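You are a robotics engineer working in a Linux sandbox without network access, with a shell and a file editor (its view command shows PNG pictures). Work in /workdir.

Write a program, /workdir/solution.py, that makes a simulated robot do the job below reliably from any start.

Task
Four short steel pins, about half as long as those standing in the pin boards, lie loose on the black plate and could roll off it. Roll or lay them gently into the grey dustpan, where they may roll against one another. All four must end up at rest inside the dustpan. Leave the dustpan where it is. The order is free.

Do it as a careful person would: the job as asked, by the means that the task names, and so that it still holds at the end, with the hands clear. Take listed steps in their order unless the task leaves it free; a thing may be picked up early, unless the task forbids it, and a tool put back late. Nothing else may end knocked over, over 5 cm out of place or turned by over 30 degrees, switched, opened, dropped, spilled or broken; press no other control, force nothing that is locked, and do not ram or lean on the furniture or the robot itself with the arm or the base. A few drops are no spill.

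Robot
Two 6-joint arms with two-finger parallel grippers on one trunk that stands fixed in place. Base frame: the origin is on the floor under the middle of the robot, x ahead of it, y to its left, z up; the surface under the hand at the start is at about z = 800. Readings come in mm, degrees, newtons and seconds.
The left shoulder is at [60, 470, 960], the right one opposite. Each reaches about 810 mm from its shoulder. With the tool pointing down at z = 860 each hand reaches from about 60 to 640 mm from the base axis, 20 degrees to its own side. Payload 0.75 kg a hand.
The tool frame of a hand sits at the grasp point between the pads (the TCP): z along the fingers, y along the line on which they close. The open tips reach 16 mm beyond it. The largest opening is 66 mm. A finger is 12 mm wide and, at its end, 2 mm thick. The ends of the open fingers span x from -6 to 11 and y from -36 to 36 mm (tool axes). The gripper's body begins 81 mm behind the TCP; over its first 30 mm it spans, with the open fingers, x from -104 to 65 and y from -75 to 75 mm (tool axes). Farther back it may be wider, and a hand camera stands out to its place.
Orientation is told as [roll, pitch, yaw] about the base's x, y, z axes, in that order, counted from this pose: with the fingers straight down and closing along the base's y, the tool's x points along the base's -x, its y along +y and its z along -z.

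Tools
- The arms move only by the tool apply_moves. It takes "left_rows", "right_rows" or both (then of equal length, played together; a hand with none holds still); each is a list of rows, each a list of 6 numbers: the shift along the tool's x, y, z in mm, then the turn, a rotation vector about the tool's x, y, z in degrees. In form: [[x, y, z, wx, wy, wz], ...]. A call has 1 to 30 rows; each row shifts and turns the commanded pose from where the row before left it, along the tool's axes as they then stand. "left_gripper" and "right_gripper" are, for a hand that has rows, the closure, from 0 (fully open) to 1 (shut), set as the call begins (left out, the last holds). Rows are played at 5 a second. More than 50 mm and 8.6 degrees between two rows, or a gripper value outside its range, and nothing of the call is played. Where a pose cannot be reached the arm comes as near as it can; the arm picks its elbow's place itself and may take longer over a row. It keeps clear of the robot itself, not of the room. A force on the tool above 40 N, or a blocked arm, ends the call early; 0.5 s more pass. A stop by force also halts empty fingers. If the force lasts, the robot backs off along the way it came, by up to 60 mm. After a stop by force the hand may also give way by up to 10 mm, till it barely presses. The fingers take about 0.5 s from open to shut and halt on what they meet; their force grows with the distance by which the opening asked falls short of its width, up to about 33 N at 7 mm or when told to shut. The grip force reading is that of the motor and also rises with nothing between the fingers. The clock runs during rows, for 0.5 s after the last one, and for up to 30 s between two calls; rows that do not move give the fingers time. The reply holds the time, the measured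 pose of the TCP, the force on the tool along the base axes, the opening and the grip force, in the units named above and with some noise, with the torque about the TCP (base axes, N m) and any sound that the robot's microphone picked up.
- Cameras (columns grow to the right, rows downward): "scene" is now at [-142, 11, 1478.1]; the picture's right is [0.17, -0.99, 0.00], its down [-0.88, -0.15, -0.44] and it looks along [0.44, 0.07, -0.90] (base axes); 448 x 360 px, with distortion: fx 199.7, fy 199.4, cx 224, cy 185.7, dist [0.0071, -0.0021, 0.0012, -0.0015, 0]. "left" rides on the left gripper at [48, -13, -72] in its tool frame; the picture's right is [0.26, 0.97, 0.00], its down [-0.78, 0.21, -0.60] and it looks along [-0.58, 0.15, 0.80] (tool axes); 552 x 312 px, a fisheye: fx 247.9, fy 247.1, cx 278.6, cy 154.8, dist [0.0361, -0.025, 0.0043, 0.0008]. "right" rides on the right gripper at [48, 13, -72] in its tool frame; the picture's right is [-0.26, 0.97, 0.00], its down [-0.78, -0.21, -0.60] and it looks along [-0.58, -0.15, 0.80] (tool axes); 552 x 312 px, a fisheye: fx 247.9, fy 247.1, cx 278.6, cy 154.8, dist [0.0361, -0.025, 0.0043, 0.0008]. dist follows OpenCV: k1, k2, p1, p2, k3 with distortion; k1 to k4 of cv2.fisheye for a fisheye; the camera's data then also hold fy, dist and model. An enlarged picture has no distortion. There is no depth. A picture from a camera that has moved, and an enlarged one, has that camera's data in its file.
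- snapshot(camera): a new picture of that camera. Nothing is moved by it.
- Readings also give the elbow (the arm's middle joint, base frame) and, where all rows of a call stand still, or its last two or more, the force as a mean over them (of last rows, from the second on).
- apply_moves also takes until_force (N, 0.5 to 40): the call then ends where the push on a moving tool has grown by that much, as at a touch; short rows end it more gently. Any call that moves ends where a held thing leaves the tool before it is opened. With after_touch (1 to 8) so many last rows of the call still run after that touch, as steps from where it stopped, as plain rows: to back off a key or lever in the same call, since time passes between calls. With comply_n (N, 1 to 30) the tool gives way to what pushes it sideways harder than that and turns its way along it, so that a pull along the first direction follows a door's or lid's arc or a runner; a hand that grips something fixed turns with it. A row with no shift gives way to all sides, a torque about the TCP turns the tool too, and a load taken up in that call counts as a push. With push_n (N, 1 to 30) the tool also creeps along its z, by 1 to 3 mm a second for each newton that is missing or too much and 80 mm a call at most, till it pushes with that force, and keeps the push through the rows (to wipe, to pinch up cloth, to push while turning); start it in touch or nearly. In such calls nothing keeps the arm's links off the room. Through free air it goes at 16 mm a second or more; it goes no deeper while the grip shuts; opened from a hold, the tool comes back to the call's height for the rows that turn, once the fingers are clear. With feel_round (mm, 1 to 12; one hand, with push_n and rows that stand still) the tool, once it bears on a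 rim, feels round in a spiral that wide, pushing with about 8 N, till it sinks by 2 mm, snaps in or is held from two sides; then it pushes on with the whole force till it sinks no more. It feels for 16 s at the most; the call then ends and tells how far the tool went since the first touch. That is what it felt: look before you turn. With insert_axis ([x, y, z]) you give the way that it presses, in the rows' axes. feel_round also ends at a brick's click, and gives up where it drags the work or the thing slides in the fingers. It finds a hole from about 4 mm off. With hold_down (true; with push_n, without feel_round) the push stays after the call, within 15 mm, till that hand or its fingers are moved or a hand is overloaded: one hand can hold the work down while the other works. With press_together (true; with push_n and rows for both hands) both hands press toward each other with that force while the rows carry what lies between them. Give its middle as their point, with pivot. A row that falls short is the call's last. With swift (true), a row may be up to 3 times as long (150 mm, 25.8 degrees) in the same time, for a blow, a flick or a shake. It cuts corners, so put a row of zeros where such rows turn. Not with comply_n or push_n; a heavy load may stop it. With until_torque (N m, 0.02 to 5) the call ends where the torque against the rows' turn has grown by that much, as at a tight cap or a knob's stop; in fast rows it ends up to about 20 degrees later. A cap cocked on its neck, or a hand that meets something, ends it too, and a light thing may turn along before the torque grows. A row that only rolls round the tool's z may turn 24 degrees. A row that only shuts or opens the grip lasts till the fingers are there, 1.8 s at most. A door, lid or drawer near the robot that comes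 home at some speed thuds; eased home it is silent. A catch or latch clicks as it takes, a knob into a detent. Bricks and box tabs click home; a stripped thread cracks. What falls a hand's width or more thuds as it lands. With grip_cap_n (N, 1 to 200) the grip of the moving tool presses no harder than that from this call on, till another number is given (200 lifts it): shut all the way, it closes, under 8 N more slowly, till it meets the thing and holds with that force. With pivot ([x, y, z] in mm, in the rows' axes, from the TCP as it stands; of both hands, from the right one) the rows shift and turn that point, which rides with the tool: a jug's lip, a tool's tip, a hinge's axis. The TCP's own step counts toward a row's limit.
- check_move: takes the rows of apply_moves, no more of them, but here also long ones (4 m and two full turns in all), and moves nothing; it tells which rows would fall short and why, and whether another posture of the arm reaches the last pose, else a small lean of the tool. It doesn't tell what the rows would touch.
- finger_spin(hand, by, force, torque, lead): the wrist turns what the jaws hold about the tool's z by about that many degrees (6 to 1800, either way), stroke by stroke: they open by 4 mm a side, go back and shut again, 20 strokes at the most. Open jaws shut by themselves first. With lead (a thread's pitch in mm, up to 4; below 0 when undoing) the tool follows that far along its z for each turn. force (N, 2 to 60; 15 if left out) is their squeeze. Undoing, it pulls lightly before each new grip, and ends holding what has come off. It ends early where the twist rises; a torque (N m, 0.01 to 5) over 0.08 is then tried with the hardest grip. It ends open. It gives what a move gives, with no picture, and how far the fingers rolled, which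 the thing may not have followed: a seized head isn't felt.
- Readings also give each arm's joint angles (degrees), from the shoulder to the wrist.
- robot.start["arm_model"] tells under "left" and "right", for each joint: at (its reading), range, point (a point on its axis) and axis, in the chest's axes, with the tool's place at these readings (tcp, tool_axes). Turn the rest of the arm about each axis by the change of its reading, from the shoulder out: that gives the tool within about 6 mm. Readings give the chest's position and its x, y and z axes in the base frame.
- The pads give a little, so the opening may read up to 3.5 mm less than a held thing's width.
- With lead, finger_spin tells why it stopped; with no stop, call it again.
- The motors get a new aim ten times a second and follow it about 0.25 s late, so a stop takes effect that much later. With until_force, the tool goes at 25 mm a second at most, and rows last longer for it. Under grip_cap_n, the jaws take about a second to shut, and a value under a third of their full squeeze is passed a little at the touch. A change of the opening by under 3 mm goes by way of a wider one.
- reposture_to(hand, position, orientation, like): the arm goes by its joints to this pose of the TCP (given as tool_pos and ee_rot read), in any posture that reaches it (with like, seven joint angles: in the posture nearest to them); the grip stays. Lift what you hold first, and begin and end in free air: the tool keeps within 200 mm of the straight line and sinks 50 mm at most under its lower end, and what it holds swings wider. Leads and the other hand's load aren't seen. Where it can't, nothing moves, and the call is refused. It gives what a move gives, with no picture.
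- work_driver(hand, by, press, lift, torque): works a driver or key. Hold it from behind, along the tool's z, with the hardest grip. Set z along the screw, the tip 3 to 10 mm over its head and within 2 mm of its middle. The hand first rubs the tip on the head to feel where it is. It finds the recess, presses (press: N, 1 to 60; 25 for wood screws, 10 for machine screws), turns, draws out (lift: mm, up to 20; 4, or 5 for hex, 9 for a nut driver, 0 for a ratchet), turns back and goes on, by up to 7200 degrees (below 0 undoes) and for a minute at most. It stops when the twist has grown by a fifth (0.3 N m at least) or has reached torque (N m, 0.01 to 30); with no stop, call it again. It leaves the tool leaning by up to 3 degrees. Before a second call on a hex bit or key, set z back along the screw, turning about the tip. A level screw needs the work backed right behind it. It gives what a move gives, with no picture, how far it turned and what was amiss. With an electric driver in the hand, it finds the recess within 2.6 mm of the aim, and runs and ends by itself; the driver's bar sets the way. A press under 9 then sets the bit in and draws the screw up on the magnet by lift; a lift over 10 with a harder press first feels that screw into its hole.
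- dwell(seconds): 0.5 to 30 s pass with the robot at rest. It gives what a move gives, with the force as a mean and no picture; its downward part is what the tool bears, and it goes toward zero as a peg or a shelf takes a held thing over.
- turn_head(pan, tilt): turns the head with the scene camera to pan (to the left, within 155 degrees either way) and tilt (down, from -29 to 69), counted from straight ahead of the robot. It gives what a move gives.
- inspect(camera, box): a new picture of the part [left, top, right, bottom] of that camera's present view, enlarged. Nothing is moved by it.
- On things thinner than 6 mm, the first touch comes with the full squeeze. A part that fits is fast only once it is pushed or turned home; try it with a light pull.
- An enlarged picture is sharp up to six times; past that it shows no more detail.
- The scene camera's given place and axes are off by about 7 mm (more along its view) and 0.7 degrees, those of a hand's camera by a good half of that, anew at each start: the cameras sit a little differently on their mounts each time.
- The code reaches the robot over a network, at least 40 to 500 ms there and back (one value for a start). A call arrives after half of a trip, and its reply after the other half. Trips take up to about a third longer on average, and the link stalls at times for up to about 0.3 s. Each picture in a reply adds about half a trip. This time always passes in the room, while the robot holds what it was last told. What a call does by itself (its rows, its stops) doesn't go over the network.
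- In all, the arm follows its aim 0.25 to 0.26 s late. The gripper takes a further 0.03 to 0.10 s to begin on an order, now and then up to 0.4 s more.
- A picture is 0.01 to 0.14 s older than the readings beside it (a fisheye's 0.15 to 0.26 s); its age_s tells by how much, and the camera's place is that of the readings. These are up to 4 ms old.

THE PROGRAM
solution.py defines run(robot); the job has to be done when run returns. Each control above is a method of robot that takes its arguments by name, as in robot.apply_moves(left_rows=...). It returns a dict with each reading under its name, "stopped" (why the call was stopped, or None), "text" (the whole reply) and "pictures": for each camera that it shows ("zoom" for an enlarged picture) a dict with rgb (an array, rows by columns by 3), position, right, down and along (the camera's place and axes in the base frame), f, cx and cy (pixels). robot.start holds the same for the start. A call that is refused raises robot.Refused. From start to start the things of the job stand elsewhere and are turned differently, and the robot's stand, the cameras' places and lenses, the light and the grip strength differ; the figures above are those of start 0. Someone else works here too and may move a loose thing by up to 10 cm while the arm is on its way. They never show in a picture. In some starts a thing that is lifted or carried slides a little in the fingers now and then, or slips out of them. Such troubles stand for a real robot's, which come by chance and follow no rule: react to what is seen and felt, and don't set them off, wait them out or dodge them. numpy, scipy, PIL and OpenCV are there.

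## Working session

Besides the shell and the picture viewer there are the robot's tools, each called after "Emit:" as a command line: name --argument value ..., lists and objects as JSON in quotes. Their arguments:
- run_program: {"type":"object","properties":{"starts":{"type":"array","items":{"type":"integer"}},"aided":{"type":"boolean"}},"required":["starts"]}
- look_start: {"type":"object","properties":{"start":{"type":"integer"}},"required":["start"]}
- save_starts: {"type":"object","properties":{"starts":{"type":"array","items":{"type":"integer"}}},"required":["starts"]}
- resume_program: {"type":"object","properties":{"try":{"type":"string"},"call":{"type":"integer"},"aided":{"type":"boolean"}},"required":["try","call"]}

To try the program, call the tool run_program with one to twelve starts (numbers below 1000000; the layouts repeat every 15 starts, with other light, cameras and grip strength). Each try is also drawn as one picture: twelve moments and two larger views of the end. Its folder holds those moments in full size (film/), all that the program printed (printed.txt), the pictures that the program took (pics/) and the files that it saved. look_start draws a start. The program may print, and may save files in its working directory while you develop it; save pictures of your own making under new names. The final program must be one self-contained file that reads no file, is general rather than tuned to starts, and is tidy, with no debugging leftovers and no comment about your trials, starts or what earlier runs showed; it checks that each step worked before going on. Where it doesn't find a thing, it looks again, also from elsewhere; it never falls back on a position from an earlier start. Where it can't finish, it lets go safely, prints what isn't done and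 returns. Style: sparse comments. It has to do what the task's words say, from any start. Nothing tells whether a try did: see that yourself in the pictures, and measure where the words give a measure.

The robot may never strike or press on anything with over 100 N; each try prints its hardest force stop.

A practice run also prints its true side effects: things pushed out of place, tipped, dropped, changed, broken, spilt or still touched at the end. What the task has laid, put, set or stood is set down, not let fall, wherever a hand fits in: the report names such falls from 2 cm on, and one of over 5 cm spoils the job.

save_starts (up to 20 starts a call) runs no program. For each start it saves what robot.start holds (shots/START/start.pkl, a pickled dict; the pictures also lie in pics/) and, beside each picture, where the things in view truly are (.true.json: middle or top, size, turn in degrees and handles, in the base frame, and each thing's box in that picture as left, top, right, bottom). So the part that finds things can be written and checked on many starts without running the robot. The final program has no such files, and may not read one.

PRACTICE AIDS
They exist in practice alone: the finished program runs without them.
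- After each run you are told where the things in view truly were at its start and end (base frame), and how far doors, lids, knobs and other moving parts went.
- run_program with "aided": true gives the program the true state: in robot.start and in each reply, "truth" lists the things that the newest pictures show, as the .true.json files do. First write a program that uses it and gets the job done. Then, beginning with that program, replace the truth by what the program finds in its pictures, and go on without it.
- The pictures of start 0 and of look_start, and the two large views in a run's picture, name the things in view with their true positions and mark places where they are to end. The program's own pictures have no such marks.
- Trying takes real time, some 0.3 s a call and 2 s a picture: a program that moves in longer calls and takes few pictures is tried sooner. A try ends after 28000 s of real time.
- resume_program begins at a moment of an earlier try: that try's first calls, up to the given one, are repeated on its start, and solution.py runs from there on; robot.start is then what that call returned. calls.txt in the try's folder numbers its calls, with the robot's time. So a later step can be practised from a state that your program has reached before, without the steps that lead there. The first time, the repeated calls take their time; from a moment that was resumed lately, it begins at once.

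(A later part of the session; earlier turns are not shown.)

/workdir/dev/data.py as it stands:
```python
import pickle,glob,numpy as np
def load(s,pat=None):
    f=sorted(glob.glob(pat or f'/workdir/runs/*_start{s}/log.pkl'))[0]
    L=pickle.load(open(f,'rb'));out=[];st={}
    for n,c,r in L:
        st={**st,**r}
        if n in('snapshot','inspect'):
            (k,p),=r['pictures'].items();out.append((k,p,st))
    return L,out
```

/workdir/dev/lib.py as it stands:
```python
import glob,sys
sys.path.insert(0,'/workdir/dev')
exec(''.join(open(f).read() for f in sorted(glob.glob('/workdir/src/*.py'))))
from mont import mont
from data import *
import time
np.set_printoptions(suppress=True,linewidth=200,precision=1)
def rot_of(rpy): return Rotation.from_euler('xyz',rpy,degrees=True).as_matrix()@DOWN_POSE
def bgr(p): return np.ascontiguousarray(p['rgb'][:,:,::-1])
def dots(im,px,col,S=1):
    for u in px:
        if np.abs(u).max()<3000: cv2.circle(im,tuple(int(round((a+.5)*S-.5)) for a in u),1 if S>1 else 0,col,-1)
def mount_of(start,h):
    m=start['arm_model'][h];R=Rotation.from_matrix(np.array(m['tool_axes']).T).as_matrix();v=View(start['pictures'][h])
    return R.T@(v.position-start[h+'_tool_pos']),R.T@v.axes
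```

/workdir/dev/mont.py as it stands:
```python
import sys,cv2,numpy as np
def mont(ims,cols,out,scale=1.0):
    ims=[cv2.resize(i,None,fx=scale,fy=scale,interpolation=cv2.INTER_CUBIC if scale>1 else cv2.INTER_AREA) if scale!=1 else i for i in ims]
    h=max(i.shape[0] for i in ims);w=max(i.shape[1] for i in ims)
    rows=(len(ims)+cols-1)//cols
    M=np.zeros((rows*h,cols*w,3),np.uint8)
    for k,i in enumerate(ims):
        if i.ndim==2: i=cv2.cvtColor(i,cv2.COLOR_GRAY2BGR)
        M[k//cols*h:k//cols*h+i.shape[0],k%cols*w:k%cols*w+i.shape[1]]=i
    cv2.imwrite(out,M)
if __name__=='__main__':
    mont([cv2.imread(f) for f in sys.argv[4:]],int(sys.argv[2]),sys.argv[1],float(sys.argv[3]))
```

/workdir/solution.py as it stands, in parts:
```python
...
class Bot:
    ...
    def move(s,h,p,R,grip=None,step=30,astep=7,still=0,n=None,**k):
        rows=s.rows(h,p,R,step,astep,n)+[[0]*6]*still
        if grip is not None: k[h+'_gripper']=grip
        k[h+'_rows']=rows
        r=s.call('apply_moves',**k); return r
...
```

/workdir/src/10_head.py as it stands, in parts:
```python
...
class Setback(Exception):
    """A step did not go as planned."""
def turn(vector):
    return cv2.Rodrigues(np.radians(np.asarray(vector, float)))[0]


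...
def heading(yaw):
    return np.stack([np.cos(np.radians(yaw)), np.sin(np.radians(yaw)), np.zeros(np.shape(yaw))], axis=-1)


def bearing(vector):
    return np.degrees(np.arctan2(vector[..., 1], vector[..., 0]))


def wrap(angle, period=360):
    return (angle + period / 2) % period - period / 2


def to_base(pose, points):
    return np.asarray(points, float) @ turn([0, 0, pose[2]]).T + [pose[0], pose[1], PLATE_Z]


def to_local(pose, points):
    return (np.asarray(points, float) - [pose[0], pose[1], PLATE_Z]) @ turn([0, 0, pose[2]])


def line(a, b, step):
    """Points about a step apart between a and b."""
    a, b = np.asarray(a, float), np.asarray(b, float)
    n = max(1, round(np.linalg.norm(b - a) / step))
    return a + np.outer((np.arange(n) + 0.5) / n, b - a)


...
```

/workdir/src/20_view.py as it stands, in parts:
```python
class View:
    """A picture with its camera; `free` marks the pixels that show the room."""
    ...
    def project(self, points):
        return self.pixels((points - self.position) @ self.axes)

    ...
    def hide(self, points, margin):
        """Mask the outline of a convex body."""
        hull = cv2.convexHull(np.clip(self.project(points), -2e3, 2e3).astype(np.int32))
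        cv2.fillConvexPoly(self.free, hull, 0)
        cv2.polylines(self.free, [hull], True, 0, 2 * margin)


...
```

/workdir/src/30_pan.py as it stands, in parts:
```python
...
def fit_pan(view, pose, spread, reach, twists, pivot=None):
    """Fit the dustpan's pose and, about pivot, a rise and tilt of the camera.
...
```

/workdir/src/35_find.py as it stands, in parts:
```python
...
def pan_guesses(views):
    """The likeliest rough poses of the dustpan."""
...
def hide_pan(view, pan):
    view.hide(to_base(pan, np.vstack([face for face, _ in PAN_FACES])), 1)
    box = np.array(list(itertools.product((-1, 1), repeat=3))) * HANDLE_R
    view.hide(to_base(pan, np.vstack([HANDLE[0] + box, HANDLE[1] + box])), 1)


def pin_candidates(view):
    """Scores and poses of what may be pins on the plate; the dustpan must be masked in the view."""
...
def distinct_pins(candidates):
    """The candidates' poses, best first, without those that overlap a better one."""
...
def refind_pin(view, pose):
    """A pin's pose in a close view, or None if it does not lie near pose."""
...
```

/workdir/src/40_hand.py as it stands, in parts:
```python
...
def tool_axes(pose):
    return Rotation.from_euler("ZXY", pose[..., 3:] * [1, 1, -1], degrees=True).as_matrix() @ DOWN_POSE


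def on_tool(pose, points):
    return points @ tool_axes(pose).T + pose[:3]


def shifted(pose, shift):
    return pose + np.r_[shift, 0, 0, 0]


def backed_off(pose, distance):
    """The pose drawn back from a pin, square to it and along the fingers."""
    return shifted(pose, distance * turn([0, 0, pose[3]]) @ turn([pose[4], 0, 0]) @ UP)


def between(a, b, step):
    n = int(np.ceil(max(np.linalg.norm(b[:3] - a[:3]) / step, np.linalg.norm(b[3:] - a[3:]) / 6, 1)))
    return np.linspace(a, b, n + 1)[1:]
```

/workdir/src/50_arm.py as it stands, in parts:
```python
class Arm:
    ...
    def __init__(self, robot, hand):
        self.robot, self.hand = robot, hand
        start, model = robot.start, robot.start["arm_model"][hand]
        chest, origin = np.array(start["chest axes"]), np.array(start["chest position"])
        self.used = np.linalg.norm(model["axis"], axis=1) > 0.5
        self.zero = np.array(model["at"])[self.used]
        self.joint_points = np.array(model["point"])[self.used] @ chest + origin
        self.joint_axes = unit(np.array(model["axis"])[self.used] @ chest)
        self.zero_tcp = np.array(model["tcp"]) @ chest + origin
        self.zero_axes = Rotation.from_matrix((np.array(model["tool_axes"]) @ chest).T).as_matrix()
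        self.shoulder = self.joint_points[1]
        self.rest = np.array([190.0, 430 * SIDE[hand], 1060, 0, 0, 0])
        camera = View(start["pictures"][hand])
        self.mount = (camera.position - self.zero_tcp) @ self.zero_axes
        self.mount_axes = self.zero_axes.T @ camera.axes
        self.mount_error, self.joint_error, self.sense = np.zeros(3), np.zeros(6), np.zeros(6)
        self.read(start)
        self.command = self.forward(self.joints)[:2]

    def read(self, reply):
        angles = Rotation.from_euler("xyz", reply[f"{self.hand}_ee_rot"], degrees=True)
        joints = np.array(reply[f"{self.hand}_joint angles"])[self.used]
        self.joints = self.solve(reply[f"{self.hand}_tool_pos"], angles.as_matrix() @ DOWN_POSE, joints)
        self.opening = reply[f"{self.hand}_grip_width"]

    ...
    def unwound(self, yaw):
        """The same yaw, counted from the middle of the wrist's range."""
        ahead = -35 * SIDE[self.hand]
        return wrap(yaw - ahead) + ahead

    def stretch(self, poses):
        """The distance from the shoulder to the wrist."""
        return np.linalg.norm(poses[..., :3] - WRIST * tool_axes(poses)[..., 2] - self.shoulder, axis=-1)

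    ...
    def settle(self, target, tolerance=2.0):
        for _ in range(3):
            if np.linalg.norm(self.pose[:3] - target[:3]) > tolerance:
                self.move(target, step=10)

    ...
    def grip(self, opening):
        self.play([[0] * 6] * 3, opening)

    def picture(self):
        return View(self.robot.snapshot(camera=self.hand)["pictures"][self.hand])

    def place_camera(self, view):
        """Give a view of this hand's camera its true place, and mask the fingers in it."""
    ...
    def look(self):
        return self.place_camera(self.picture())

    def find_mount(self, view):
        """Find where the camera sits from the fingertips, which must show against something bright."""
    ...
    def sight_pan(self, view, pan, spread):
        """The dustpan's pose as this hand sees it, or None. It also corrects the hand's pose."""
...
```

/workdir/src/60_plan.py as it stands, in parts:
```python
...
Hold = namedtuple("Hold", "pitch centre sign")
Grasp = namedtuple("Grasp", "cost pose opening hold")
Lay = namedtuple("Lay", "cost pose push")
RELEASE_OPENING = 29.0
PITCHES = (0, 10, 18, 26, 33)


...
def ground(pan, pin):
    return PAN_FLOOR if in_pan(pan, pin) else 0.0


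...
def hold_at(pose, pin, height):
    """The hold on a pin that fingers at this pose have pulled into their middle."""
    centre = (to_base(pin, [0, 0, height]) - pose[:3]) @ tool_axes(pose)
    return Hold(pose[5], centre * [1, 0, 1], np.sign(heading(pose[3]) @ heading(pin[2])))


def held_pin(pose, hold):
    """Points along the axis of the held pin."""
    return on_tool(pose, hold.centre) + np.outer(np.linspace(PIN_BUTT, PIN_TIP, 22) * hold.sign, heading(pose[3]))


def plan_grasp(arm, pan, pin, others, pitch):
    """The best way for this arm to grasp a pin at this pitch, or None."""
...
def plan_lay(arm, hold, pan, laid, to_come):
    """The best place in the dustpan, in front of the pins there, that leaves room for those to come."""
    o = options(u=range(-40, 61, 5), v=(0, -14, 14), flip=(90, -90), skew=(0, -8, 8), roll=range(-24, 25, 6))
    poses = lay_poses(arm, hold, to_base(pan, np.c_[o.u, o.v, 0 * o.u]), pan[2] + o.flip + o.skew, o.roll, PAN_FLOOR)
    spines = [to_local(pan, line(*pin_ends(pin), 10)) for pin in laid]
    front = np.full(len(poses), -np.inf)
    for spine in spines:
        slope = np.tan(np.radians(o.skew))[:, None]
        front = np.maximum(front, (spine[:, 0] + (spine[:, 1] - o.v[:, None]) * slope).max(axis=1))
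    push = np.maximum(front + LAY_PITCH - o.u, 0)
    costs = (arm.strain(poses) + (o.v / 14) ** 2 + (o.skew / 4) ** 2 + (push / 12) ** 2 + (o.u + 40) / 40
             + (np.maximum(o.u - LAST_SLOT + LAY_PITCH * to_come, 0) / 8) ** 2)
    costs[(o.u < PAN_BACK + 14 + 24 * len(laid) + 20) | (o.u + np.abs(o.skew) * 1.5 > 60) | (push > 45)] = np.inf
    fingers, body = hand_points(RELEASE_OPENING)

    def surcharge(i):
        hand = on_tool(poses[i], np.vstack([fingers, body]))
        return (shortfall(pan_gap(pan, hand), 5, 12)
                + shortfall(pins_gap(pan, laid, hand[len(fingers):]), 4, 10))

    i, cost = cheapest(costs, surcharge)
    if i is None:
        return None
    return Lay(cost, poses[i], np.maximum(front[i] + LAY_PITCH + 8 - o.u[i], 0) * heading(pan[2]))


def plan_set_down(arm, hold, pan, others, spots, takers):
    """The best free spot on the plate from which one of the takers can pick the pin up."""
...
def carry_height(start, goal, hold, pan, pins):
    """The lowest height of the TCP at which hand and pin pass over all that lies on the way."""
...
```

```bash
cd /workdir && python3 - <<'E'
s=open('src/60_plan.py').read()
s=s.replace("PAN_BACK + 14 + 24 * len(laid) + 20","PAN_BACK + 38 + 24 * len(laid)")
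s=s.replace('''Lay = namedtuple("Lay", "cost pose push")
''','''Lay = namedtuple("Lay", "cost pose push")
Task = namedtuple("Task", "cost arm pin grasp taker relay")
''')
s=s.replace("PITCHES = (0, 10, 18, 26, 33)\n","PITCH_COSTS = {pitch: (pitch / 14) ** 2 for pitch in (0, 10, 18, 26, 33)}\nRELAY_COST = 20.0\n")
s+='''def plan_task(arms, pan, loose, laid):
    """Which pin to take next, with which arm, and whether it goes by way of the plate."""
    def lay_cost(arm, hold):
        lay = plan_lay(arm, hold, pan, laid, max(PIN_COUNT - len(laid) - 1, 0))
        return lay.cost if lay else np.inf

    ease = {arm: min(cost + lay_cost(arm, Hold(pitch, np.array([3, 0, 5.5]), 1))
                     for pitch, cost in PITCH_COSTS.items()) for arm in arms}
    taker = min(arms, key=ease.get)
    tasks = []
    for pin in loose:
        others = [other for other in loose + laid if other is not pin]
        ways = []
        for arm, (pitch, cost) in itertools.product(arms, PITCH_COSTS.items()):
            grasp = plan_grasp(arm, pan, pin, others, pitch)
            if grasp:
                ways.append(Task(cost + grasp.cost + lay_cost(arm, grasp.hold), arm, pin, grasp, arm, False))
                ways.append(Task(cost + grasp.cost + RELAY_COST + ease[taker], arm, pin, grasp, taker, True))
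        tasks += sorted((way for way in ways if way.cost < np.inf), key=lambda way: way.cost)[:1]
    # The arm on the handle's side goes first, as the rear places are the nearer ones for it.
    return min(tasks, key=lambda t: (t.relay, to_local(pan, t.taker.shoulder)[0], t.cost), default=None)


'''
open('src/60_plan.py','w').write(s)
s=open('src/40_hand.py').read()
s=s.replace('''def between(''','''def moved_with(pose, old, new):
    """Where a pin's or a hand's pose goes when it moves along with a thing from old to new."""
    x, y, _ = to_base(new, to_local(old, [*pose[:2], 0]))
    moved = np.r_[x, y, pose[2:]]
    moved[2 if len(pose) == 3 else 3] += wrap(new[2] - old[2])
    return moved


def between(''')
open('src/40_hand.py','w').write(s)
E
cat > src/70_job.py <<'E'
class Job:
    def __init__(self, robot):
        self.robot = robot
        self.arms = [Arm(robot, hand) for hand in SIDE]
        self.overview = self.pan = self.spots = None
        self.first_views = []
        self.shift = None
        self.loose, self.laid = [], []
        self.hold = None

    def park(self, arm):
        pose = arm.pose
        if np.linalg.norm(pose[:3] - arm.rest[:3]) > 40:
            clear = backed_off(pose, 25)
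            arm.move(clear, step=8)
            arm.move(shifted(clear, max(PLATE_Z + 120 - clear[2], 0) * UP), arm.rest, step=35)

    def zoom(self, centre, width):
        x, y = self.overview.project(np.array(centre))
        box = [round(edge) for edge in (x - width / 2, y - 0.4 * width, x + width / 2, y + 0.4 * width)]
        return View(self.robot.inspect(camera="scene", box=box)["pictures"]["zoom"])

    def survey(self):
        """Find the dustpan and the pins with the head's camera."""
        if self.overview is None:
            self.robot.turn_head(pan=0, tilt=50)
            self.overview = View(self.robot.snapshot(camera="scene")["pictures"]["scene"])
        views = [self.zoom([430, y, PLATE_Z], 160) for y in (240, -240)]
        for guess in pan_guesses(views):
            close = self.zoom(to_base(guess, [0, 0, 0]), 110)
            fit, share, count = fit_pan(close, guess, np.array([30, 30, 10, 8, 0.5, 0.5]), 25, range(-6, 7, 3))
            if share > 0.7 and count > 100:
                break
        else:
            raise Setback("the dustpan is not in sight")
        shift = np.zeros(3) if self.shift is None else self.shift
        for view in (*views, close):
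            view.position += shift + fit[3] * UP
            view.axes = turn([*fit[4:], 0]) @ view.axes
        pan = fit[:3] + shift
        self.laid = [moved_with(pin, self.pan, pan) for pin in self.laid]
        self.pan = pan
        for view in views:
            hide_pan(view, pan)
        self.loose = distinct_pins(c for view in views for c in pin_candidates(view) if c[0] > 0.68)

    def calibrate(self, arm):
        """Hold the fingertips in front of the dustpan and learn the errors of arm and camera."""
        centre = to_base(self.pan, [0, 0, 180])
        yaw = arm.unwound(bearing(centre - arm.shoulder))
        for pitch, aside in itertools.product((15, 22, 29), (0, 20, -20)):
            back = 175 * np.tan(np.radians(29 + pitch))
            pose = np.r_[centre - back * heading(yaw) + aside * heading(yaw + 90), yaw, 0, pitch]
            if arm.stretch(pose) < 570:
                arm.move(pose, opening=30, step=40)
                view = arm.picture()
                if arm.find_mount(view):
                    pan = arm.sight_pan(arm.place_camera(view), self.pan, (15, 15, 5, 6, 4, 4))
                    if pan is not None:
                        return pan - self.pan
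        raise Setback(f"the {arm.hand} hand cannot make out the dustpan")

    def pick(self, arm, pin, grasp):
        pose, expected = grasp.pose, pin
        height = ground(self.pan, pin) + PIN_R

        def follow():
            seen = refind_pin(arm.look(), pin)
            if seen is None or np.linalg.norm(seen[:2] - expected[:2]) > 28:
                raise Setback("the pin is no longer where it was")
            return seen, moved_with(pose, pin, seen)

        def aside():
            return abs((arm.pose[:3] - pose[:3]) @ tool_axes(pose)[:, 1])

        arm.move(backed_off(pose, 85), opening=grasp.opening, step=35)
        pin, pose = follow()
        for _ in range(4):
            arm.move(backed_off(pose, 32), step=15)
            pin, pose = follow()
            if aside() < 2.5:
                break
        arm.move(shifted(pose, -1.5 * UP), step=9)
        pin, pose = follow()
        if arm.pose[2] > pose[2] + 5 or aside() > 9:
            raise Setback("the fingers did not come down around the pin")
        arm.grip(0)
        if not arm.holding:
            arm.grip(grasp.opening)
            raise Setback("the fingers did not close on the pin")
        self.hold = hold_at(shifted(arm.pose, max(pose[2] - arm.pose[2], 0) * UP), pin, height)
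        arm.move(backed_off(arm.pose, 25), step=8)

    def carry(self, arm, lay, pins):
        start, goal = arm.pose, shifted(lay.pose, lay.push)
        start[2] = goal[2] = max(carry_height(start, goal, self.hold, self.pan, pins), PLATE_Z + 80)
        arm.move(start, step=15)
        arm.move(goal, step=22)
        if not arm.holding:
            raise Setback("the pin has left the fingers")

    def put_down(self, arm, pose, push):
        entry = shifted(pose, push)
        arm.move(shifted(entry, 32 * UP), step=12)
        arm.settle(shifted(entry, 32 * UP), 2.5)
        arm.move(shifted(entry, 8 * UP), step=8)
        if push.any():
            arm.move(shifted(pose, 7 * UP), step=5)
        arm.move(pose, step=4)
        if arm.pose[2] > pose[2] + 3:
            arm.move(pose, step=4)
        pose, hold = arm.pose, self.hold
        arm.grip(RELEASE_OPENING)
        self.hold = None
        return np.array([*on_tool(pose, hold.centre)[:2], bearing(hold.sign * heading(pose[3]))])

    def lay_in_pan(self, arm, others):
        lay = plan_lay(arm, self.hold, self.pan, self.laid, max(PIN_COUNT - len(self.laid) - 1, 0))
        if lay is None:
            raise Setback("there is no place for the pin within reach")
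        self.carry(arm, lay, others)
        view = arm.look()
        spine = held_pin(arm.pose, self.hold)
        view.hide(np.vstack([spine + PIN_R * d for d in np.vstack([np.eye(3), -np.eye(3)])]), 8)
        pan = arm.sight_pan(view, self.pan, (8, 8, 2, 4, 1.5, 1.5))
        if pan is None or np.linalg.norm(pan[:2] - self.pan[:2]) > 25:
            raise Setback("the dustpan is not where it was")
        pin = self.put_down(arm, moved_with(lay.pose, self.pan, pan), lay.push)
        pin = moved_with(pin, pan, self.pan)
        front = to_local(self.pan, to_base(pin, [0, 0, 0]))[0] - LAY_PITCH
        for other in reversed(self.laid):
            u = to_local(self.pan, to_base(other, [0, 0, 0]))[0]
            other += min(front - u, 0) * heading(self.pan[2])
            front = min(u, front) - 2 * PIN_R
        self.laid.append(pin)

    def set_aside(self, arm, others, takers):
        lay = plan_set_down(arm, self.hold, self.pan, others, self.spots, takers)
        if lay is None:
            raise Setback("there is no free spot on the plate within reach")
        self.carry(arm, lay, others)
        self.put_down(arm, lay.pose, lay.push)

    def step(self):
        """One round of looking and acting. True once all pins are seen in the dustpan."""
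        for arm in self.arms:
            if arm.holding and self.hold:
                self.set_aside(arm, self.loose + self.laid, self.arms)
            self.park(arm)
        self.survey()
        if self.shift is None:
            shifts = []
            for arm in self.arms:
                shifts.append(self.calibrate(arm))
                self.park(arm)
            self.shift = np.mean(shifts, axis=0) * [1, 1, 0]
            return False
        if self.spots is None:
            ends = sorted((to_base(pin, [0, 0, 0]) for pin in self.loose), key=lambda p: p[1])
            self.spots = np.vstack([line(ends[0], ends[-1], 20) + [ahead, 0, 0] for ahead in (20, 60)])
        if not self.loose:
            return True
        task = plan_task(self.arms, self.pan, self.loose, self.laid)
        if task is None:
            raise Setback("no pin can be grasped")
        self.loose = [pin for pin in self.loose if pin is not task.pin]
        self.pick(task.arm, task.pin, task.grasp)
        if task.relay:
            self.set_aside(task.arm, self.loose + self.laid, [task.taker])
        else:
            self.lay_in_pan(task.arm, self.loose + self.laid)
        return False


def run(robot):
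    job = Job(robot)
    for _ in range(16):
        try:
            if job.step():
                print("All four pins lie in the dustpan.")
                return
        except (Setback, robot.Refused) as trouble:
            print(f"Looking again: {trouble}.")
    print("Not done.")
E
cat > dev/wrap.py <<'E'


# ---- development wrapper
import pickle, traceback
np.set_printoptions(suppress=True, linewidth=220, precision=1)
_run = run
LOG = []; TR = {}; NOTES = []
class Proxy:
    def __init__(s, r): s.r = r; s.start = r.start; s.Refused = r.Refused; LOG.append(('start', None, r.start)); TR['t'] = 0; TR['truth'] = r.start.get('truth', [])
    def __getattr__(s, n):
        def f(**k):
            r = getattr(s.r, n)(**k); LOG.append((n, k, r)); TR['t'] = r.get('time', TR['t'])
            if r.get('truth'): TR['truth'] = r['truth']
            return r
        return f
def truth():
    T = TR['truth']; P = [t for t in T if 'top' in t and t['name'] == 'dustpan']
    if not P: return 'no pan'
    pan = np.array([*P[0]['top'][:2], P[0]['yaw']]); out = f'pan{pan}'
    for t in T:
        if t['name'].startswith('short'):
            c = np.array(t['centre']); l = to_local(pan, c)
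            out += f" in({l[0]:.0f},{l[1]:.0f},{l[2]:.0f} a{wrap(t['yaw']-pan[2],180):.0f} t{t['tilt']})" if abs(l[0]) < 135 and abs(l[1]) < 125 else f" ({c[0]:.0f},{c[1]:.0f},{l[2]:.0f} a{t['yaw']+90:.0f} t{t['tilt']})"
    return out
def say(*a): print(f"[{len(LOG)-1} {TR['t']:.0f}s]", *a)
def hook(obj, name, after):
    f = getattr(obj, name) if not isinstance(obj, dict) else obj[name]
    def g(*a, **k):
        r = f(*a, **k); after(r, *a, **k); return r
    if isinstance(obj, dict): obj[name] = g
    else: setattr(obj, name, g)
def note(kind, **k): NOTES.append(dict(kind=kind, call=len(LOG) - 1, truth=TR['truth'], **k))
def after_move(r, a, *t, **k):
    F = LOG[-1][2][a.hand + '_wrist_force']; note('move', hand=a.hand, target=t[-1], pose=a.pose, F=F, stretch=a.stretch(a.pose), w=a.opening)
    say('   move', a.hand[0], t[-1], 'err', a.pose - t[-1], f'F{np.linalg.norm(F):.0f} w{a.opening}', truth() if a.holding and a.pose[2] < 835 else '')
hook(Arm, 'move', after_move)
hook(Arm, 'grip', lambda r, a, o: (say('   grip', o, a.opening, truth()), note('grip', hand=a.hand, pose=a.pose, o=o, w=a.opening)))
hook(Arm, 'sight_pan', lambda r, a, v, p, s: (say('   sight', r, 'exp', p, 'jerr', a.joint_error), note('sight', hand=a.hand, view=(v.position, v.axes), pan=r)))
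hook(Arm, 'look', lambda r, a: note('look', hand=a.hand, view=(r.position, r.axes), pose=a.pose, w=a.opening, mount=a.mount + a.mount_error))
hook(globals(), 'refind_pin', lambda r, v, p, *_: say('   refind', r, 'exp', p))
hook(globals(), 'plan_task', lambda t, *a: t and say('TASK', t.arm.hand, t.pin, f'cost{t.cost:.0f}', 'relay' if t.relay else '', t.grasp.pose, t.grasp.opening))
hook(Job, 'survey', lambda r, j, *a: (say('SURVEY', j.pan, 'loose', *j.loose, 'laid', *[np.r_[to_local(j.pan, to_base(p, [6.5, 0, 0]))[:2], wrap(p[2] - j.pan[2] - 90, 180)] for p in j.laid], '\n      truth', truth()), note('survey', pan=j.pan, loose=j.loose, laid=[p.copy() for p in j.laid], shift=j.shift)))
hook(Job, 'pick', lambda r, j, *a: (say('PICKED', j.hold, truth()), note('picked', hold=tuple(j.hold))))
hook(Job, 'carry', lambda r, j, *a: say('CARRIED', truth()))
def run(robot):
    try: _run(Proxy(robot))
    except Exception: traceback.print_exc(); print(traceback.format_exc())
    say('END', truth())
    for n, k, r in LOG:
        for p in r.get('pictures', {}).values(): p['rgb'] = cv2.imencode('.png', p['rgb'])[1]
    pickle.dump((LOG, NOTES), open('trace.pkl', 'wb'))
E
cat > dev/mk.sh <<'E'
#!/bin/bash
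cd /workdir; if [ "$1" = final ]; then cat src/*.py > solution.py; else cat src/*.py dev/wrap.py $2 > solution.py; fi; python3 -c "import solution"
E
chmod +x dev/mk.sh; dev/mk.sh
```

```text
(no output)
```

Emit:
run_program --starts '[1]' --aided true

```text
start 1: the program ran to its end; ended at 209 s after 159 calls; force stops 0; side effects: none; picture: runs/010_start1/film.png
truly, at the start (base frame, mm): short locating pin middle [356.0, 300.0, 811.0], turned -90.0 degrees; dustpan top [420.0, -5.0, 805.0], turned 167.0 degrees; short locating pin middle [355.0, -200.0, 811.0], turned -90.0 degrees; short locating pin middle [356.0, 380.0, 811.0], turned -90.0 degrees; short locating pin middle [355.0, -280.0, 811.0], turned -90.0 degrees; dustpan middle [457.0, -13.0, 832.0], turned 167.0 degrees
truly, at the end (base frame, mm): short locating pin middle [370.0, 9.0, 815.0], turned 167.0 degrees; dustpan top [417.0, -4.0, 805.0], turned 167.0 degrees; short locating pin middle [431.0, -6.0, 815.0], turned -15.0 degrees; short locating pin middle [405.0, 22.0, 815.0], turned 167.0 degrees; short locating pin middle [483.0, -14.0, 814.0], turned 167.0 degrees
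 -2.2  1.3  0.1 -0.3 -0.3] F14 w44.1 
[144 186s]    refind [350.9 297.3  -0.5] exp [350.4 296.9  -0.2]
[145 188s]    grip 0 20.8 pan[417.  -4. 167.] (356,301,11 a0 t90) in(-14,-1,15 a-2 t90) in(18,-23,15 a0 t90) in(-67,-5,14 a0 t90)
[146 189s]    move l [354.2 297.3 840.8  -0.   -0.1  -0.3] err [-2.4 -0.9 -5.4  0.1  0.2 -0.5] F12 w20.7 
[146 189s] PICKED Hold(pitch=np.float64(-0.3009030805394475), centre=array([3.2, 0. , 5. ]), sign=np.float64(1.0)) pan[417.  -4. 167.] (354,300,30 a0 t90) in(-14,-1,15 a-2 t90) in(18,-23,15 a0 t90) in(-67,-5,14 a0 t90)
[147 191s]    move l [351.8 296.4 880.    0.1   0.1  -0.8] err [-0.6  0.8 -0.4 -0.1 -0.3  0.2] F13 w20.7 
[148 195s]    move l [ 353.7   12.   880.  -103.9    6.    -0.3] err [ 2.2  0.2  0.1  0.2  0.4 -0.7] F26 w20.7 
[148 195s] CARRIED pan[417.  -4. 167.] in(60,-6,78 a-1 t90) in(-14,-1,15 a-2 t90) in(18,-23,15 a0 t90) in(-67,-5,14 a0 t90)
[149 195s]    sight [413.3  -7.4 166.1] exp [411.2  -5.6 166.1] jerr [-0.8  0.8 -1.5  2.6  2.5 -5.4]
[150 197s]    move l [ 355.8   10.2  853.1 -103.9    6.    -0.3] err [-0.3 -1.1  0.5 -0.  -0.  -0. ] F6 w20.7 
[151 198s]    move l [ 355.8   10.2  829.1 -103.9    6.    -0.3] err [-0.5  0.7  0.7 -0.1 -0.   0. ] F6 w20.7 pan[417.  -4. 167.] in(61,-4,28 a-1 t90) in(-14,-1,15 a-2 t90) in(18,-23,15 a0 t90) in(-67,-5,14 a0 t90)
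[152 200s]    move l [ 365.     7.9  828.1 -103.9    6.    -0.3] err [-0.1  1.6 -1.2 -0.1 -0.3  0. ] F26 w20.7 pan[417.  -4. 167.] in(50,-5,25 a-1 t90) in(-14,-1,15 a-2 t90) in(18,-23,15 a0 t90) in(-67,-5,14 a0 t90)
[153 201s]    move l [ 365.     7.9  821.1 -103.9    6.    -0.3] err [ 1.9 -2.5  2.7  0.4  0.8  0.4] F5 w20.7 pan[417.  -4. 167.] in(48,-1,21 a0 t91) in(-14,-1,15 a-2 t90) in(18,-23,15 a0 t90) in(-67,-5,14 a0 t90)
[154 202s]    grip 29.0 28.7 pan[417.  -4. 167.] in(49,-2,15 a0 t90) in(-14,-1,15 a-2 t90) in(18,-23,15 a0 t90) in(-67,-5,14 a0 t90)
[155 204s]    move l [ 363.9    6.1  848.4 -103.6    6.8    0.1] err [-1.   1.3 -3.2  0.  -0.3 -0.4] F9 w28.7 
[156 209s]    move l [ 190.  430. 1060.    0.    0.    0.] err [-1.7 -0.2 -0.9 -0.1 -1.1  0.5] F12 w28.7 
[159 209s] SURVEY [411.1  -5.6 166.1] loose laid [-41.2   2.    0.2] [-10.6  -0.5  -0. ] [16.5  0.4 -0. ] [47.5  2.   0.4] 
      truth pan[417.  -4. 167.] in(49,-2,15 a0 t90) in(-14,-1,15 a-2 t90) in(18,-23,15 a0 t90) in(-67,-5,14 a0 t90)
All four pins lie in the dustpan.
[159 209s] END pan[417.  -4. 167.] in(49,-2,15 a0 t90) in(-14,-1,15 a-2 t90) in(18,-23,15 a0 t90) in(-67,-5,14 a0 t90)
```

```bash
cd /workdir && cut -c1-200 runs/010_start1/printed.txt | head -100
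```

```text
[1 2s]    move l [ 262.4  123.6 1121.7   -0.1    0.5   -0.3] err [ 0.3 -0.5 -2.7 -0.   0.2 -0.2] F19 w65.9 
[2 5s]    move l [ 190.  430. 1060.    0.    0.    0.] err [ 0.1 -1.2  1.6 -0.  -0.4  0.3] F12 w65.9 
[3 6s]    move r [ 269.7 -105.2 1122.2   -0.1   -0.6   -0.3] err [ 0.2 -0.2 -2.5  0.  -0.3 -0.1] F24 w66.1 
[4 9s]    move r [ 190. -430. 1060.    0.    0.    0.] err [-0.3 -1.6  1.3  0.1  0.7  0.2] F12 w66.1 
[9 10s] SURVEY [416.5  -4.4 166.2] loose [ 343.5 -200.     0. ] [ 342.5 -280.4    0. ] [349.  302.9  -1. ] [351.  383.2  -0.8] laid 
      truth pan[420.  -5. 167.] (356,300,11 a0 t90) (355,-200,11 a0 t90) (356,380,11 a0 t90) (355,-280,11 a0 t90)
[10 15s]    move l [315.  130.7 980.  -53.1   0.   15. ] err [-0.5  2.  -3.4 -0.2  0.3 -0.7] F14 w30.0 
[11 15s]    sight [412.5 -12.  166.2] exp [416.5  -4.4 166.2] jerr [-1.1  1.1 -2.1  3.3  3.5 -6. ]
[12 17s]    move l [ 312.6  132.7 1003.1  -57.3   -1.7   12. ] err [-0.3  0.3  0.5 -0.  -0.2  0.1] F10 w30.0 
[13 20s]    move l [ 190.  430. 1060.    0.    0.    0.] err [ 0.5  1.5  3.3  0.2 -0.6  0.4] F10 w30.0 
[14 23s]    move r [ 313.8 -138.6  980.    52.5    0.    15. ] err [-7.3  6.9 -5.7  0.3 -0.  -0.5] F16 w30.0 
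[15 23s]    sight [416.4  -0.4 166.2] exp [416.5  -4.4 166.2] jerr [-0.1  1.6 -1.9  0.3  3.3 -1.4]
[16 24s]    move r [ 305.3 -132.6  996.1   54.    -0.1   11.5] err [-1.2  1.1  1.7  0.  -0.  -0.2] F10 w30.0 
[17 27s]    move r [ 190. -430. 1060.    0.    0.    0.] err [ 0.8 -2.9 -0.6  0.1  1.1  0.4] F12 w30.0 
[20 27s] SURVEY [414.5  -6.3 166.2] loose [ 341.  -202.1    0. ] [ 340.5 -282.1    0. ] [348.  381.4  -0.8] [346.5 300.8  -1. ] laid 
      truth pan[420.  -5. 167.] (356,300,11 a0 t90) (355,-200,11 a0 t90) (356,380,11 a0 t90) (355,-280,11 a0 t90)
[20 27s] TASK right [ 340.5 -282.1    0. ] cost7  [ 342.2 -282.1  817.1    0.     0.    10. ] 44.0
[21 32s]    move r [ 342.2 -282.1  902.1    0.     0.    10. ] err [-8.3 10.5  1.3  0.3 -0.2 -0.1] F13 w43.9 
[22 32s]    refind [ 345.5 -277.2   -0.5] exp [ 340.5 -282.1    0. ]
[23 34s]    move r [ 347.2 -277.3  849.1   -0.5    0.    10. ] err [ 0.8  1.1 -0.6  0.4  0.1  0.2] F8 w43.9 
[24 34s]    refind [ 344.5 -276.5   -0.8] exp [ 345.5 -277.2   -0.5]
[25 35s]    move r [ 346.2 -276.5  815.6   -0.8    0.    10. ] err [-0.8  0.3 -0.1 -0.   0.4  0.1] F5 w43.9 
[26 35s]    refind [ 342.5 -276.1   -0.5] exp [ 344.5 -276.5   -0.8]
[27 37s]    grip 0 21.1 pan[420.  -5. 167.] (356,300,11 a0 t90) (355,-200,11 a0 t90) (356,380,11 a0 t90) (355,-280,11 a0 t90)
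[28 38s]    move r [ 345.2 -276.5  840.2   -0.7    0.3   10. ] err [-1.2 -0.9 -2.  -0.1 -0.5 -0.6] F14 w21.1 
[28 38s] PICKED Hold(pitch=np.float64(10.036605890606873), centre=array([3.7, 0. , 5.5]), sign=np.float64(1.0)) pan[420.  -5. 167.] (356,300,11 a0 t90) (355,-200,11 a0 t90) (356,380,11 a0 t90) (354,-2
[29 40s]    move r [ 343.9 -277.4  885.    -0.8   -0.2    9.4] err [-0.3 -1.3 -1.3  0.  -0.1  0.2] F13 w21.1 
[30 43s]    move r [441.4 -16.8 885.   76.2 -12.   10. ] err [ 0.6 -1.2 -0.6 -0.6 -0.3 -0.4] F27 w21.1 
[30 43s] CARRIED pan[420.  -5. 167.] (356,300,11 a0 t90) (355,-200,11 a0 t90) (356,380,11 a0 t90) in(-32,2,82 a-1 t89)
[31 43s]    sight [416.7  -0.4 166.2] exp [414.5  -6.3 166.2] jerr [ 0.1  1.3 -1.9 -0.2  3.4 -1.1]
[32 45s]    move r [443.7 -11.  855.6  76.2 -12.   10. ] err [-1.2  0.7  0.9  0.4  0.2  0.1] F24 w21.1 
[33 46s]    move r [443.7 -11.  831.6  76.2 -12.   10. ] err [1.1 0.8 0.3 0.  0.  0.5] F7 w21.1 pan[420.  -5. 167.] (356,300,11 a0 t90) (355,-200,11 a0 t90) (356,380,11 a0 t90) in(-33,-7,28 a0 t90)
[34 48s]    move r [443.7 -11.  823.6  76.2 -12.   10. ] err [-0.1 -1.9 -2.7  0.2  0.2 -0.7] F19 w21.1 pan[420.  -5. 167.] (356,300,11 a0 t90) (355,-200,11 a0 t90) (356,380,11 a0 t90) in(-33,-4,17 a0 
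[35 49s]    grip 29.0 28.9 pan[417.  -4. 167.] (356,300,11 a0 t90) (355,-200,11 a0 t90) (356,380,11 a0 t90) in(-42,-4,14 a0 t90)
[36 51s]    move r [440.2 -11.3 846.5  76.4 -12.1   9.5] err [-0.4  0.4  1.5 -0.6  0.2  0.2] F8 w28.9 
[37 55s]    move r [ 190. -430. 1060.    0.    0.    0.] err [-0.3 -1.9 -1.   0.2  0.9  0.8] F12 w28.9 
[40 55s] SURVEY [411.1  -5.6 166.1] loose [ 341.5 -202.1    0. ] [348.  380.8  -0.8] [346.5 300.4  -1. ] laid [-30.3   2.    0.2] 
      truth pan[417.  -4. 167.] (356,300,11 a0 t90) (355,-200,11 a0 t90) (356,380,11 a0 t90) in(-36,-3,14 a0 t90)
[40 55s] TASK right [ 341.5 -202.1    0. ] cost3  [ 343.2 -202.1  817.1    0.     0.    10. ] 44.0
[41 60s]    move r [ 343.2 -202.1  902.1    0.     0.    10. ] err [-5.7  5.8  0.8  0.3 -0.4  0.2] F14 w44.1 
[42 60s]    refind [ 346.  -196.9    0. ] exp [ 341.5 -202.1    0. ]
[43 62s]    move r [ 347.7 -196.9  849.1    0.     0.    10. ] err [0.9 2.  0.5 0.3 0.2 0.3] F7 w44.1 
[44 62s]    refind None exp [ 346.  -196.9    0. ]
Looking again: the pin is no longer where it was.
[45 64s]    move r [ 348.5 -195.   874.6    0.3    0.2   10.3] err [-0.6 -1.3 -2.7 -0.1 -0.3 -0.4] F10 w44.1 
[46 67s]    move r [ 190. -430. 1060.    0.    0.    0.] err [-0.4 -1.  -0.1 -0.6  0.4  0.1] F10 w44.1 
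[49 67s] SURVEY [411.1  -5.6 166.1] loose [346.5 300.4  -1. ] [348.  380.8  -0.8] [ 374.2 -262.7  352. ] laid [-30.3   2.    0.2] 
      truth pan[417.  -4. 167.] (356,300,11 a0 t90) (388,-261,11 a-8 t90) (356,380,11 a0 t90) in(-36,-3,14 a0 t90)
[49 67s] TASK right [ 374.2 -262.7  352. ] cost3  [ 375.9 -262.9  817.1   -8.     0.    10. ] 44.0
[50 72s]    move r [ 375.9 -262.9  902.1   -8.     0.    10. ] err [-2.1  6.4 -1.4  0.6  0.1 -0.1] F13 w44.1 
[51 72s]    refind [ 379.4 -258.5  351.8] exp [ 374.2 -262.7  352. ]
[52 73s]    move r [ 381.  -258.7  849.1   -8.2    0.    10. ] err [-0.8  1.8  1.2  0.3  0.1 -0.1] F7 w44.1 
[53 73s]    refind [ 380.  -257.8  351.2] exp [ 379.4 -258.5  351.8]
[54 75s]    move r [ 381.6 -258.1  815.6   -8.8    0.    10. ] err [ 0.3  0.6  1.4 -0.3 -0.1  0.1] F8 w44.1 
[55 75s]    refind [ 407.8 -261.3  351.5] exp [ 380.  -257.8  351.2]
Looking again: the pin is no longer where it was.
[56 77s]    move r [ 381.9 -257.5  842.    -9.1   -0.1   10.1] err [-0.7 -1.2 -1.8  0.1 -0.3 -0.2] F10 w44.1 
[57 80s]    move r [ 190. -430. 1060.    0.    0.    0.] err [-1.7 -2.7 -0.7 -0.7 -0.1  0.5] F10 w44.1 
[60 80s] SURVEY [411.2  -5.6 166.1] loose [348.  380.8  -0.8] [346.5 300.4  -1. ] [ 374.7 -262.8  352. ] laid [-30.3   2.    0.2] 
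      truth pan[417.  -4. 167.] (356,300,11 a0 t90) (388,-261,11 a-8 t90) (356,380,11 a0 t90) in(-36,-3,14 a0 t90)
[60 80s] TASK right [ 374.7 -262.8  352. ] cost3  [ 376.4 -263.   817.1   -8.     0.    10. ] 44.0
[61 84s]    move r [ 376.4 -263.   902.1   -8.     0.    10. ] err [-1.8  4.1 -4.1  0.5 -0.1 -0.1] F15 w44.1 
[62 84s]    refind [ 379.4 -258.1  351.8] exp [ 374.7 -262.8  352. ]
[63 86s]    move r [ 381.1 -258.4  849.1   -8.2    0.    10. ] err [2.1 1.7 1.3 0.4 0.1 0.1] F8 w44.1 
[64 86s]    refind [ 379.5 -257.4  351.8] exp [ 379.4 -258.1  351.8]
[65 88s]    move r [ 381.2 -257.6  815.6   -8.2    0.    10. ] err [-0.7 -0.7  1.1 -0.2 -0.1 -0. ] F7 w44.1 
[66 88s]    refind [ 406.3 -261.3  351.5] exp [ 379.5 -257.4  351.8]
Looking again: the pin is no longer where it was.
[67 90s]    move r [ 380.5 -258.3  841.7   -8.4   -0.1   10. ] err [-1.8 -1.3 -1.7  0.1  0.  -0.2] F10 w44.1 
[68 93s]    move r [ 190. -430. 1060.    0.    0.    0.] err [-1.2 -3.6  0.5 -0.8 -0.  -0. ] F10 w44.1 
[71 93s] SURVEY [411.2  -5.6 166.1] loose [348.  380.8  -0.8] [346.5 300.4  -1. ] [ 374.2 -262.7  352. ] laid [-30.3   2.    0.2] 
      truth pan[417.  -4. 167.] (356,300,11 a0 t90) (388,-261,11 a-8 t90) (356,380,11 a0 t90) in(-36,-3,14 a0 t90)
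[71 93s] TASK right [ 374.2 -262.7  352. ] cost3  [ 375.9 -262.9  817.1   -8.     0.    10. ] 44.0
[72 97s]    move r [ 375.9 -262.9  902.1   -8.     0.    10. ] err [-2.2  6.  -1.4  0.4 -0.1 -0.1] F14 w44.1 
[73 97s]    refind [ 380.  -257.8  351. ] exp [ 374.2 -262.7  352. ]
[74 99s]    move r [ 381.6 -258.1  849.1   -9.     0.    10. ] err [0.6 3.  0.9 0.3 0.3 0. ] F9 w44.1 
[75 99s]    refind [ 380.  -257.5  351. ] exp [ 380.  -257.8  351. ]
[76 100s]    move r [ 381.7 -257.7  849.1   -9.     0.    10. ] err [-0.4 -0.2 -2.3 -0.1  0.1  0.1] F10 w44.1 
[77 100s]    refind [ 380.  -257.5  350.8] exp [ 380.  -257.5  351. ]
[78 102s]    move r [ 381.7 -257.7  815.6   -9.2    0.    10. ] err [0.6 0.  2.4 0.  0.  0.1] F7 w44.1 
[79 102s]    refind [ 379.5 -257.4  351.8] exp [ 380.  -257.5  350.8]
[80 103s]    grip 0 21.1 pan[417.  -4. 167.] (356,300,11 a0 t90) (388,-262,11 a-8 t90) (356,380,11 a0 t90) in(-36,-3,14 a0 t90)
[81 105s]    move r [ 382.1 -258.   842.7   -9.2   -0.1   10. ] err [-1.8 -1.  -3.9 -0.3 -0.4 -0.7] F12 w21.0 
[81 105s] PICKED Hold(pitch=np.float64(10.001615708697722), centre=array([3.8, 0. , 6.1]), sign=np.float64(1.0)) pan[417.  -4. 167.] (356,300,11 a0 t90) (386,-264,31 a-9 t90) (356,380,11 a0 t90) in(-3
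[82 107s]    move r [ 380.3 -259.   885.    -9.4   -0.5    9.3] err [ 0.4 -1.5  0.4 -0.3 -0.2  0.2] F12 w21.0 
[83 110s]    move r [400.9  -7.1 885.   76.1  -6.   10. ] err [-0.8 -0.3 -1.  -0.1 -0.4 -0.4] F26 w21.0 
[83 110s] CARRIED pan[417.  -4. 167.] (356,300,11 a0 t90) in(8,5,77 a-1 t90) (356,380,11 a0 t90) in(-36,-3,14 a0 t90)
[84 110s]    sight [412.6  -0.  166.1] exp [411.2  -5.6 166.1] jerr [ 0.1  1.4 -1.8 -0.2  3.2 -1. ]
[85 112s]    move r [402.3  -1.5 854.2  76.1  -6.   10. ] err [ 0.4  0.  -1.4  0.2 -0.4 -0.2] F22 w21.0 
[86 113s]    move r [402.3  -1.5 830.2  76.1  -6.   10. ] err [-0.2  2.6  4.4  0.2 -0.   0.5] F7 w21.0 pan[417.  -4. 167.] (356,300,11 a0 t90) in(8,-3,29 a-4 t91) (356,380,11 a0 t90) in(-36,-3,14 a0 t
[87 115s]    move r [420.7  -6.  829.2  76.1  -6.   10. ] err [-0.3 -2.  -2.6 -0.2  0.4  0.1] F27 w21.0 pan[417.  -4. 167.] (356,300,11 a0 t90) in(-12,1,21 a-3 t90) (356,380,11 a0 t90) in(-36,-4,14 a0
[88 116s]    move r [420.7  -6.  822.2  76.1  -6.   10. ] err [ 0.3  0.4  0.7 -0.  -0.1 -0.2] F25 w21.0 pan[417.  -4. 167.] (356,300,11 a0 t90) in(-12,-2,17 a-1 t90) (356,380,11 a0 t90) in(-37,-4,14 a
[89 118s]    grip 29.0 29.0 pan[417.  -4. 167.] (356,300,11 a0 t90) in(-12,-2,15 a0 t90) (356,380,11 a0 t90) in(-67,-5,14 a0 t90)
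[90 119s]    move r [418.6  -3.7 848.   76.1  -6.2  10. ] err [ 1.4 -1.6 -0.8  0.1  0.1 -0.4] F10 w29.0 
[91 124s]    move r [ 190. -430. 1060.    0.    0.    0.] err [-1.3  0.6 -0.9  0.   0.9  0.8] F11 w29.0 
[94 124s] SURVEY [411.2  -5.6 166.1] loose [347.5 380.8  -1. ] [346.5 300.4  -1. ] laid [-41.2   2.    0.2] [-10.2  -0.5  -0. ] 
      truth pan[417.  -4. 167.] (356,300,11 a0 t90) in(-12,-2,15 a0 t90) (356,380,11 a0 t90) in(-67,-5,14 a0 t90)
[94 124s] TASK left [347.5 380.8  -1. ] cost3  [349.2 380.7 817.1  -1.    0.   10. ] 44.0
[95 128s]    move l [349.2 380.7 902.1  -1.    0.   10. ] err [-4.7 -7.7 -4.2 -0.7  0.1 -0.6] F13 w44.2 
[96 128s]    refind [350.9 376.2  -0.5] exp [347.5 380.8  -1. ]
```

View /workdir/runs/010_start1/film.png

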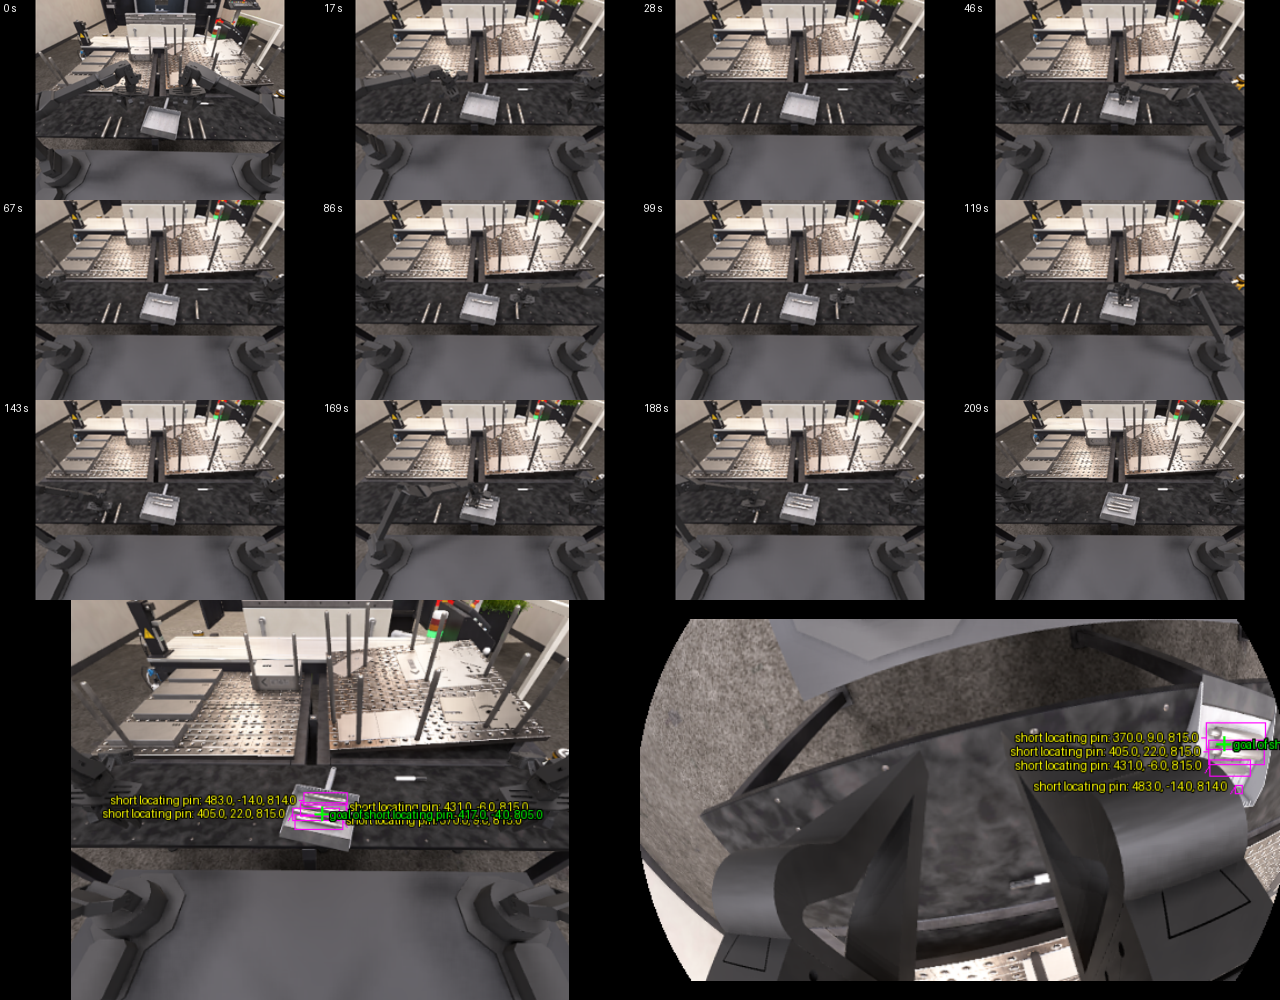

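```bash
cd /workdir && cut -c1-190 runs/010_start1/printed.txt | sed -n '100,122p'; cat >> dev/lib.py <<'E'
def trace(s,run='*'):
    f=sorted(glob.glob(f'/workdir/runs/{run}_start{s}/trace.pkl'))[-1];LOG,N=pickle.load(open(f,'rb'))
    for n,k,r in LOG:
        for p in r.get('pictures',{}).values(): p['rgb']=cv2.imdecode(p['rgb'],1)
    return LOG,N
def pic(LOG,i): return list(LOG[i][2]['pictures'].values())[0]
def fitsize(im,w=552): return cv2.resize(im,(w,int(im.shape[0]*w/im.shape[1])),interpolation=cv2.INTER_CUBIC)
E
python3 - <<'E'
exec(open('dev/lib.py').read())
L,N=trace(1)
mont([bgr(pic(L,i)) for i in (53,55,84,149,94,159)],3,'dev/m1.png')
E
```

```text
[96 128s]    refind [350.9 376.2  -0.5] exp [347.5 380.8  -1. ]
[97 129s]    move l [352.6 376.2 849.1  -0.5   0.   10. ] err [ 2.2  0.2  2.2  0.  -0.3 -0.1] F8 w44.2 
[98 129s]    refind [351.4 377.7  -0.5] exp [350.9 376.2  -0.5]
[99 131s]    move l [353.1 377.7 815.6  -0.5   0.   10. ] err [-0.2 -0.6  2.9  0.2 -0.1  0.6] F23 w44.1 
[100 131s]    refind [379.4 378.9   0. ] exp [351.4 377.7  -0.5]
Looking again: the pin is no longer where it was.
[101 133s]    move l [352.9 377.1 843.5  -0.3  -0.1  10.6] err [-2.   0.5 -5.1 -0.3  0.1 -0.6] F12 w43.8 
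[102 136s]    move l [ 190.  430. 1060.    0.    0.    0.] err [ 2.   6.  -1.2  1.3  0.1  0.9] F9 w43.8 
[105 136s] SURVEY [411.2  -5.6 166.1] loose [346.5 300.4  -1. ] [348.  380.8  -0.8] laid [-41.2   2.    0.2] [-10.2  -0.5  -0. ] 
      truth pan[417.  -4. 167.] (356,300,11 a0 t90) in(-12,-2,15 a0 t90) (356,380,11 a0 t90) in(-67,-5,14 a0 t90)
[105 136s] TASK left [348.  380.8  -0.8] cost3  [349.7 380.7 817.1  -0.8   0.   10. ] 44.0
[106 140s]    move l [349.7 380.7 902.1  -0.8   0.   10. ] err [ -2.5 -10.5  -0.4  -0.4   0.   -0.7] F12 w43.8 
[107 140s]    refind [347.9 376.6  -0.5] exp [348.  380.8  -0.8]
[108 141s]    move l [349.6 376.6 849.1  -0.5   0.   10. ] err [ 0.9 -0.7  1.9 -0.5 -0.1  0.5] F9 w43.8 
[109 141s]    refind [350.5 378.1  -0.5] exp [347.9 376.6  -0.5]
[110 143s]    move l [352.1 378.1 815.6  -0.5   0.   10. ] err [ 0.2 -1.   2.9 -0.  -0.2  0.1] F21 w44.2 
[111 143s]    refind [379. 379.   0.] exp [350.5 378.1  -0.5]
Looking again: the pin is no longer where it was.
[112 145s]    move l [352.3 377.1 843.5  -0.5  -0.2  10.1] err [-1.2  1.8 -4.7 -0.  -0.1 -0.5] F12 w44.1 
[113 148s]    move l [ 190.  430. 1060.    0.    0.    0.] err [2.1 6.3 1.2 1.6 0.8 0.7] F10 w44.1 
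[116 148s] SURVEY [411.1  -5.6 166.1] loose [346.5 300.4  -1. ] [348.  380.8  -0.8] laid [-41.2   2.    0.2] [-10.2  -0.5  -0. ] 
      truth pan[417.  -4. 167.] (356,300,11 a0 t90) in(-12,-2,15 a0 t90) (356,380,11 a0 t90) in(-67,-5,14 a0 t90)
[116 148s] TASK left [348.  380.8  -0.8] cost3  [349.7 380.7 817.1  -0.8   0.   10. ] 44.0
```

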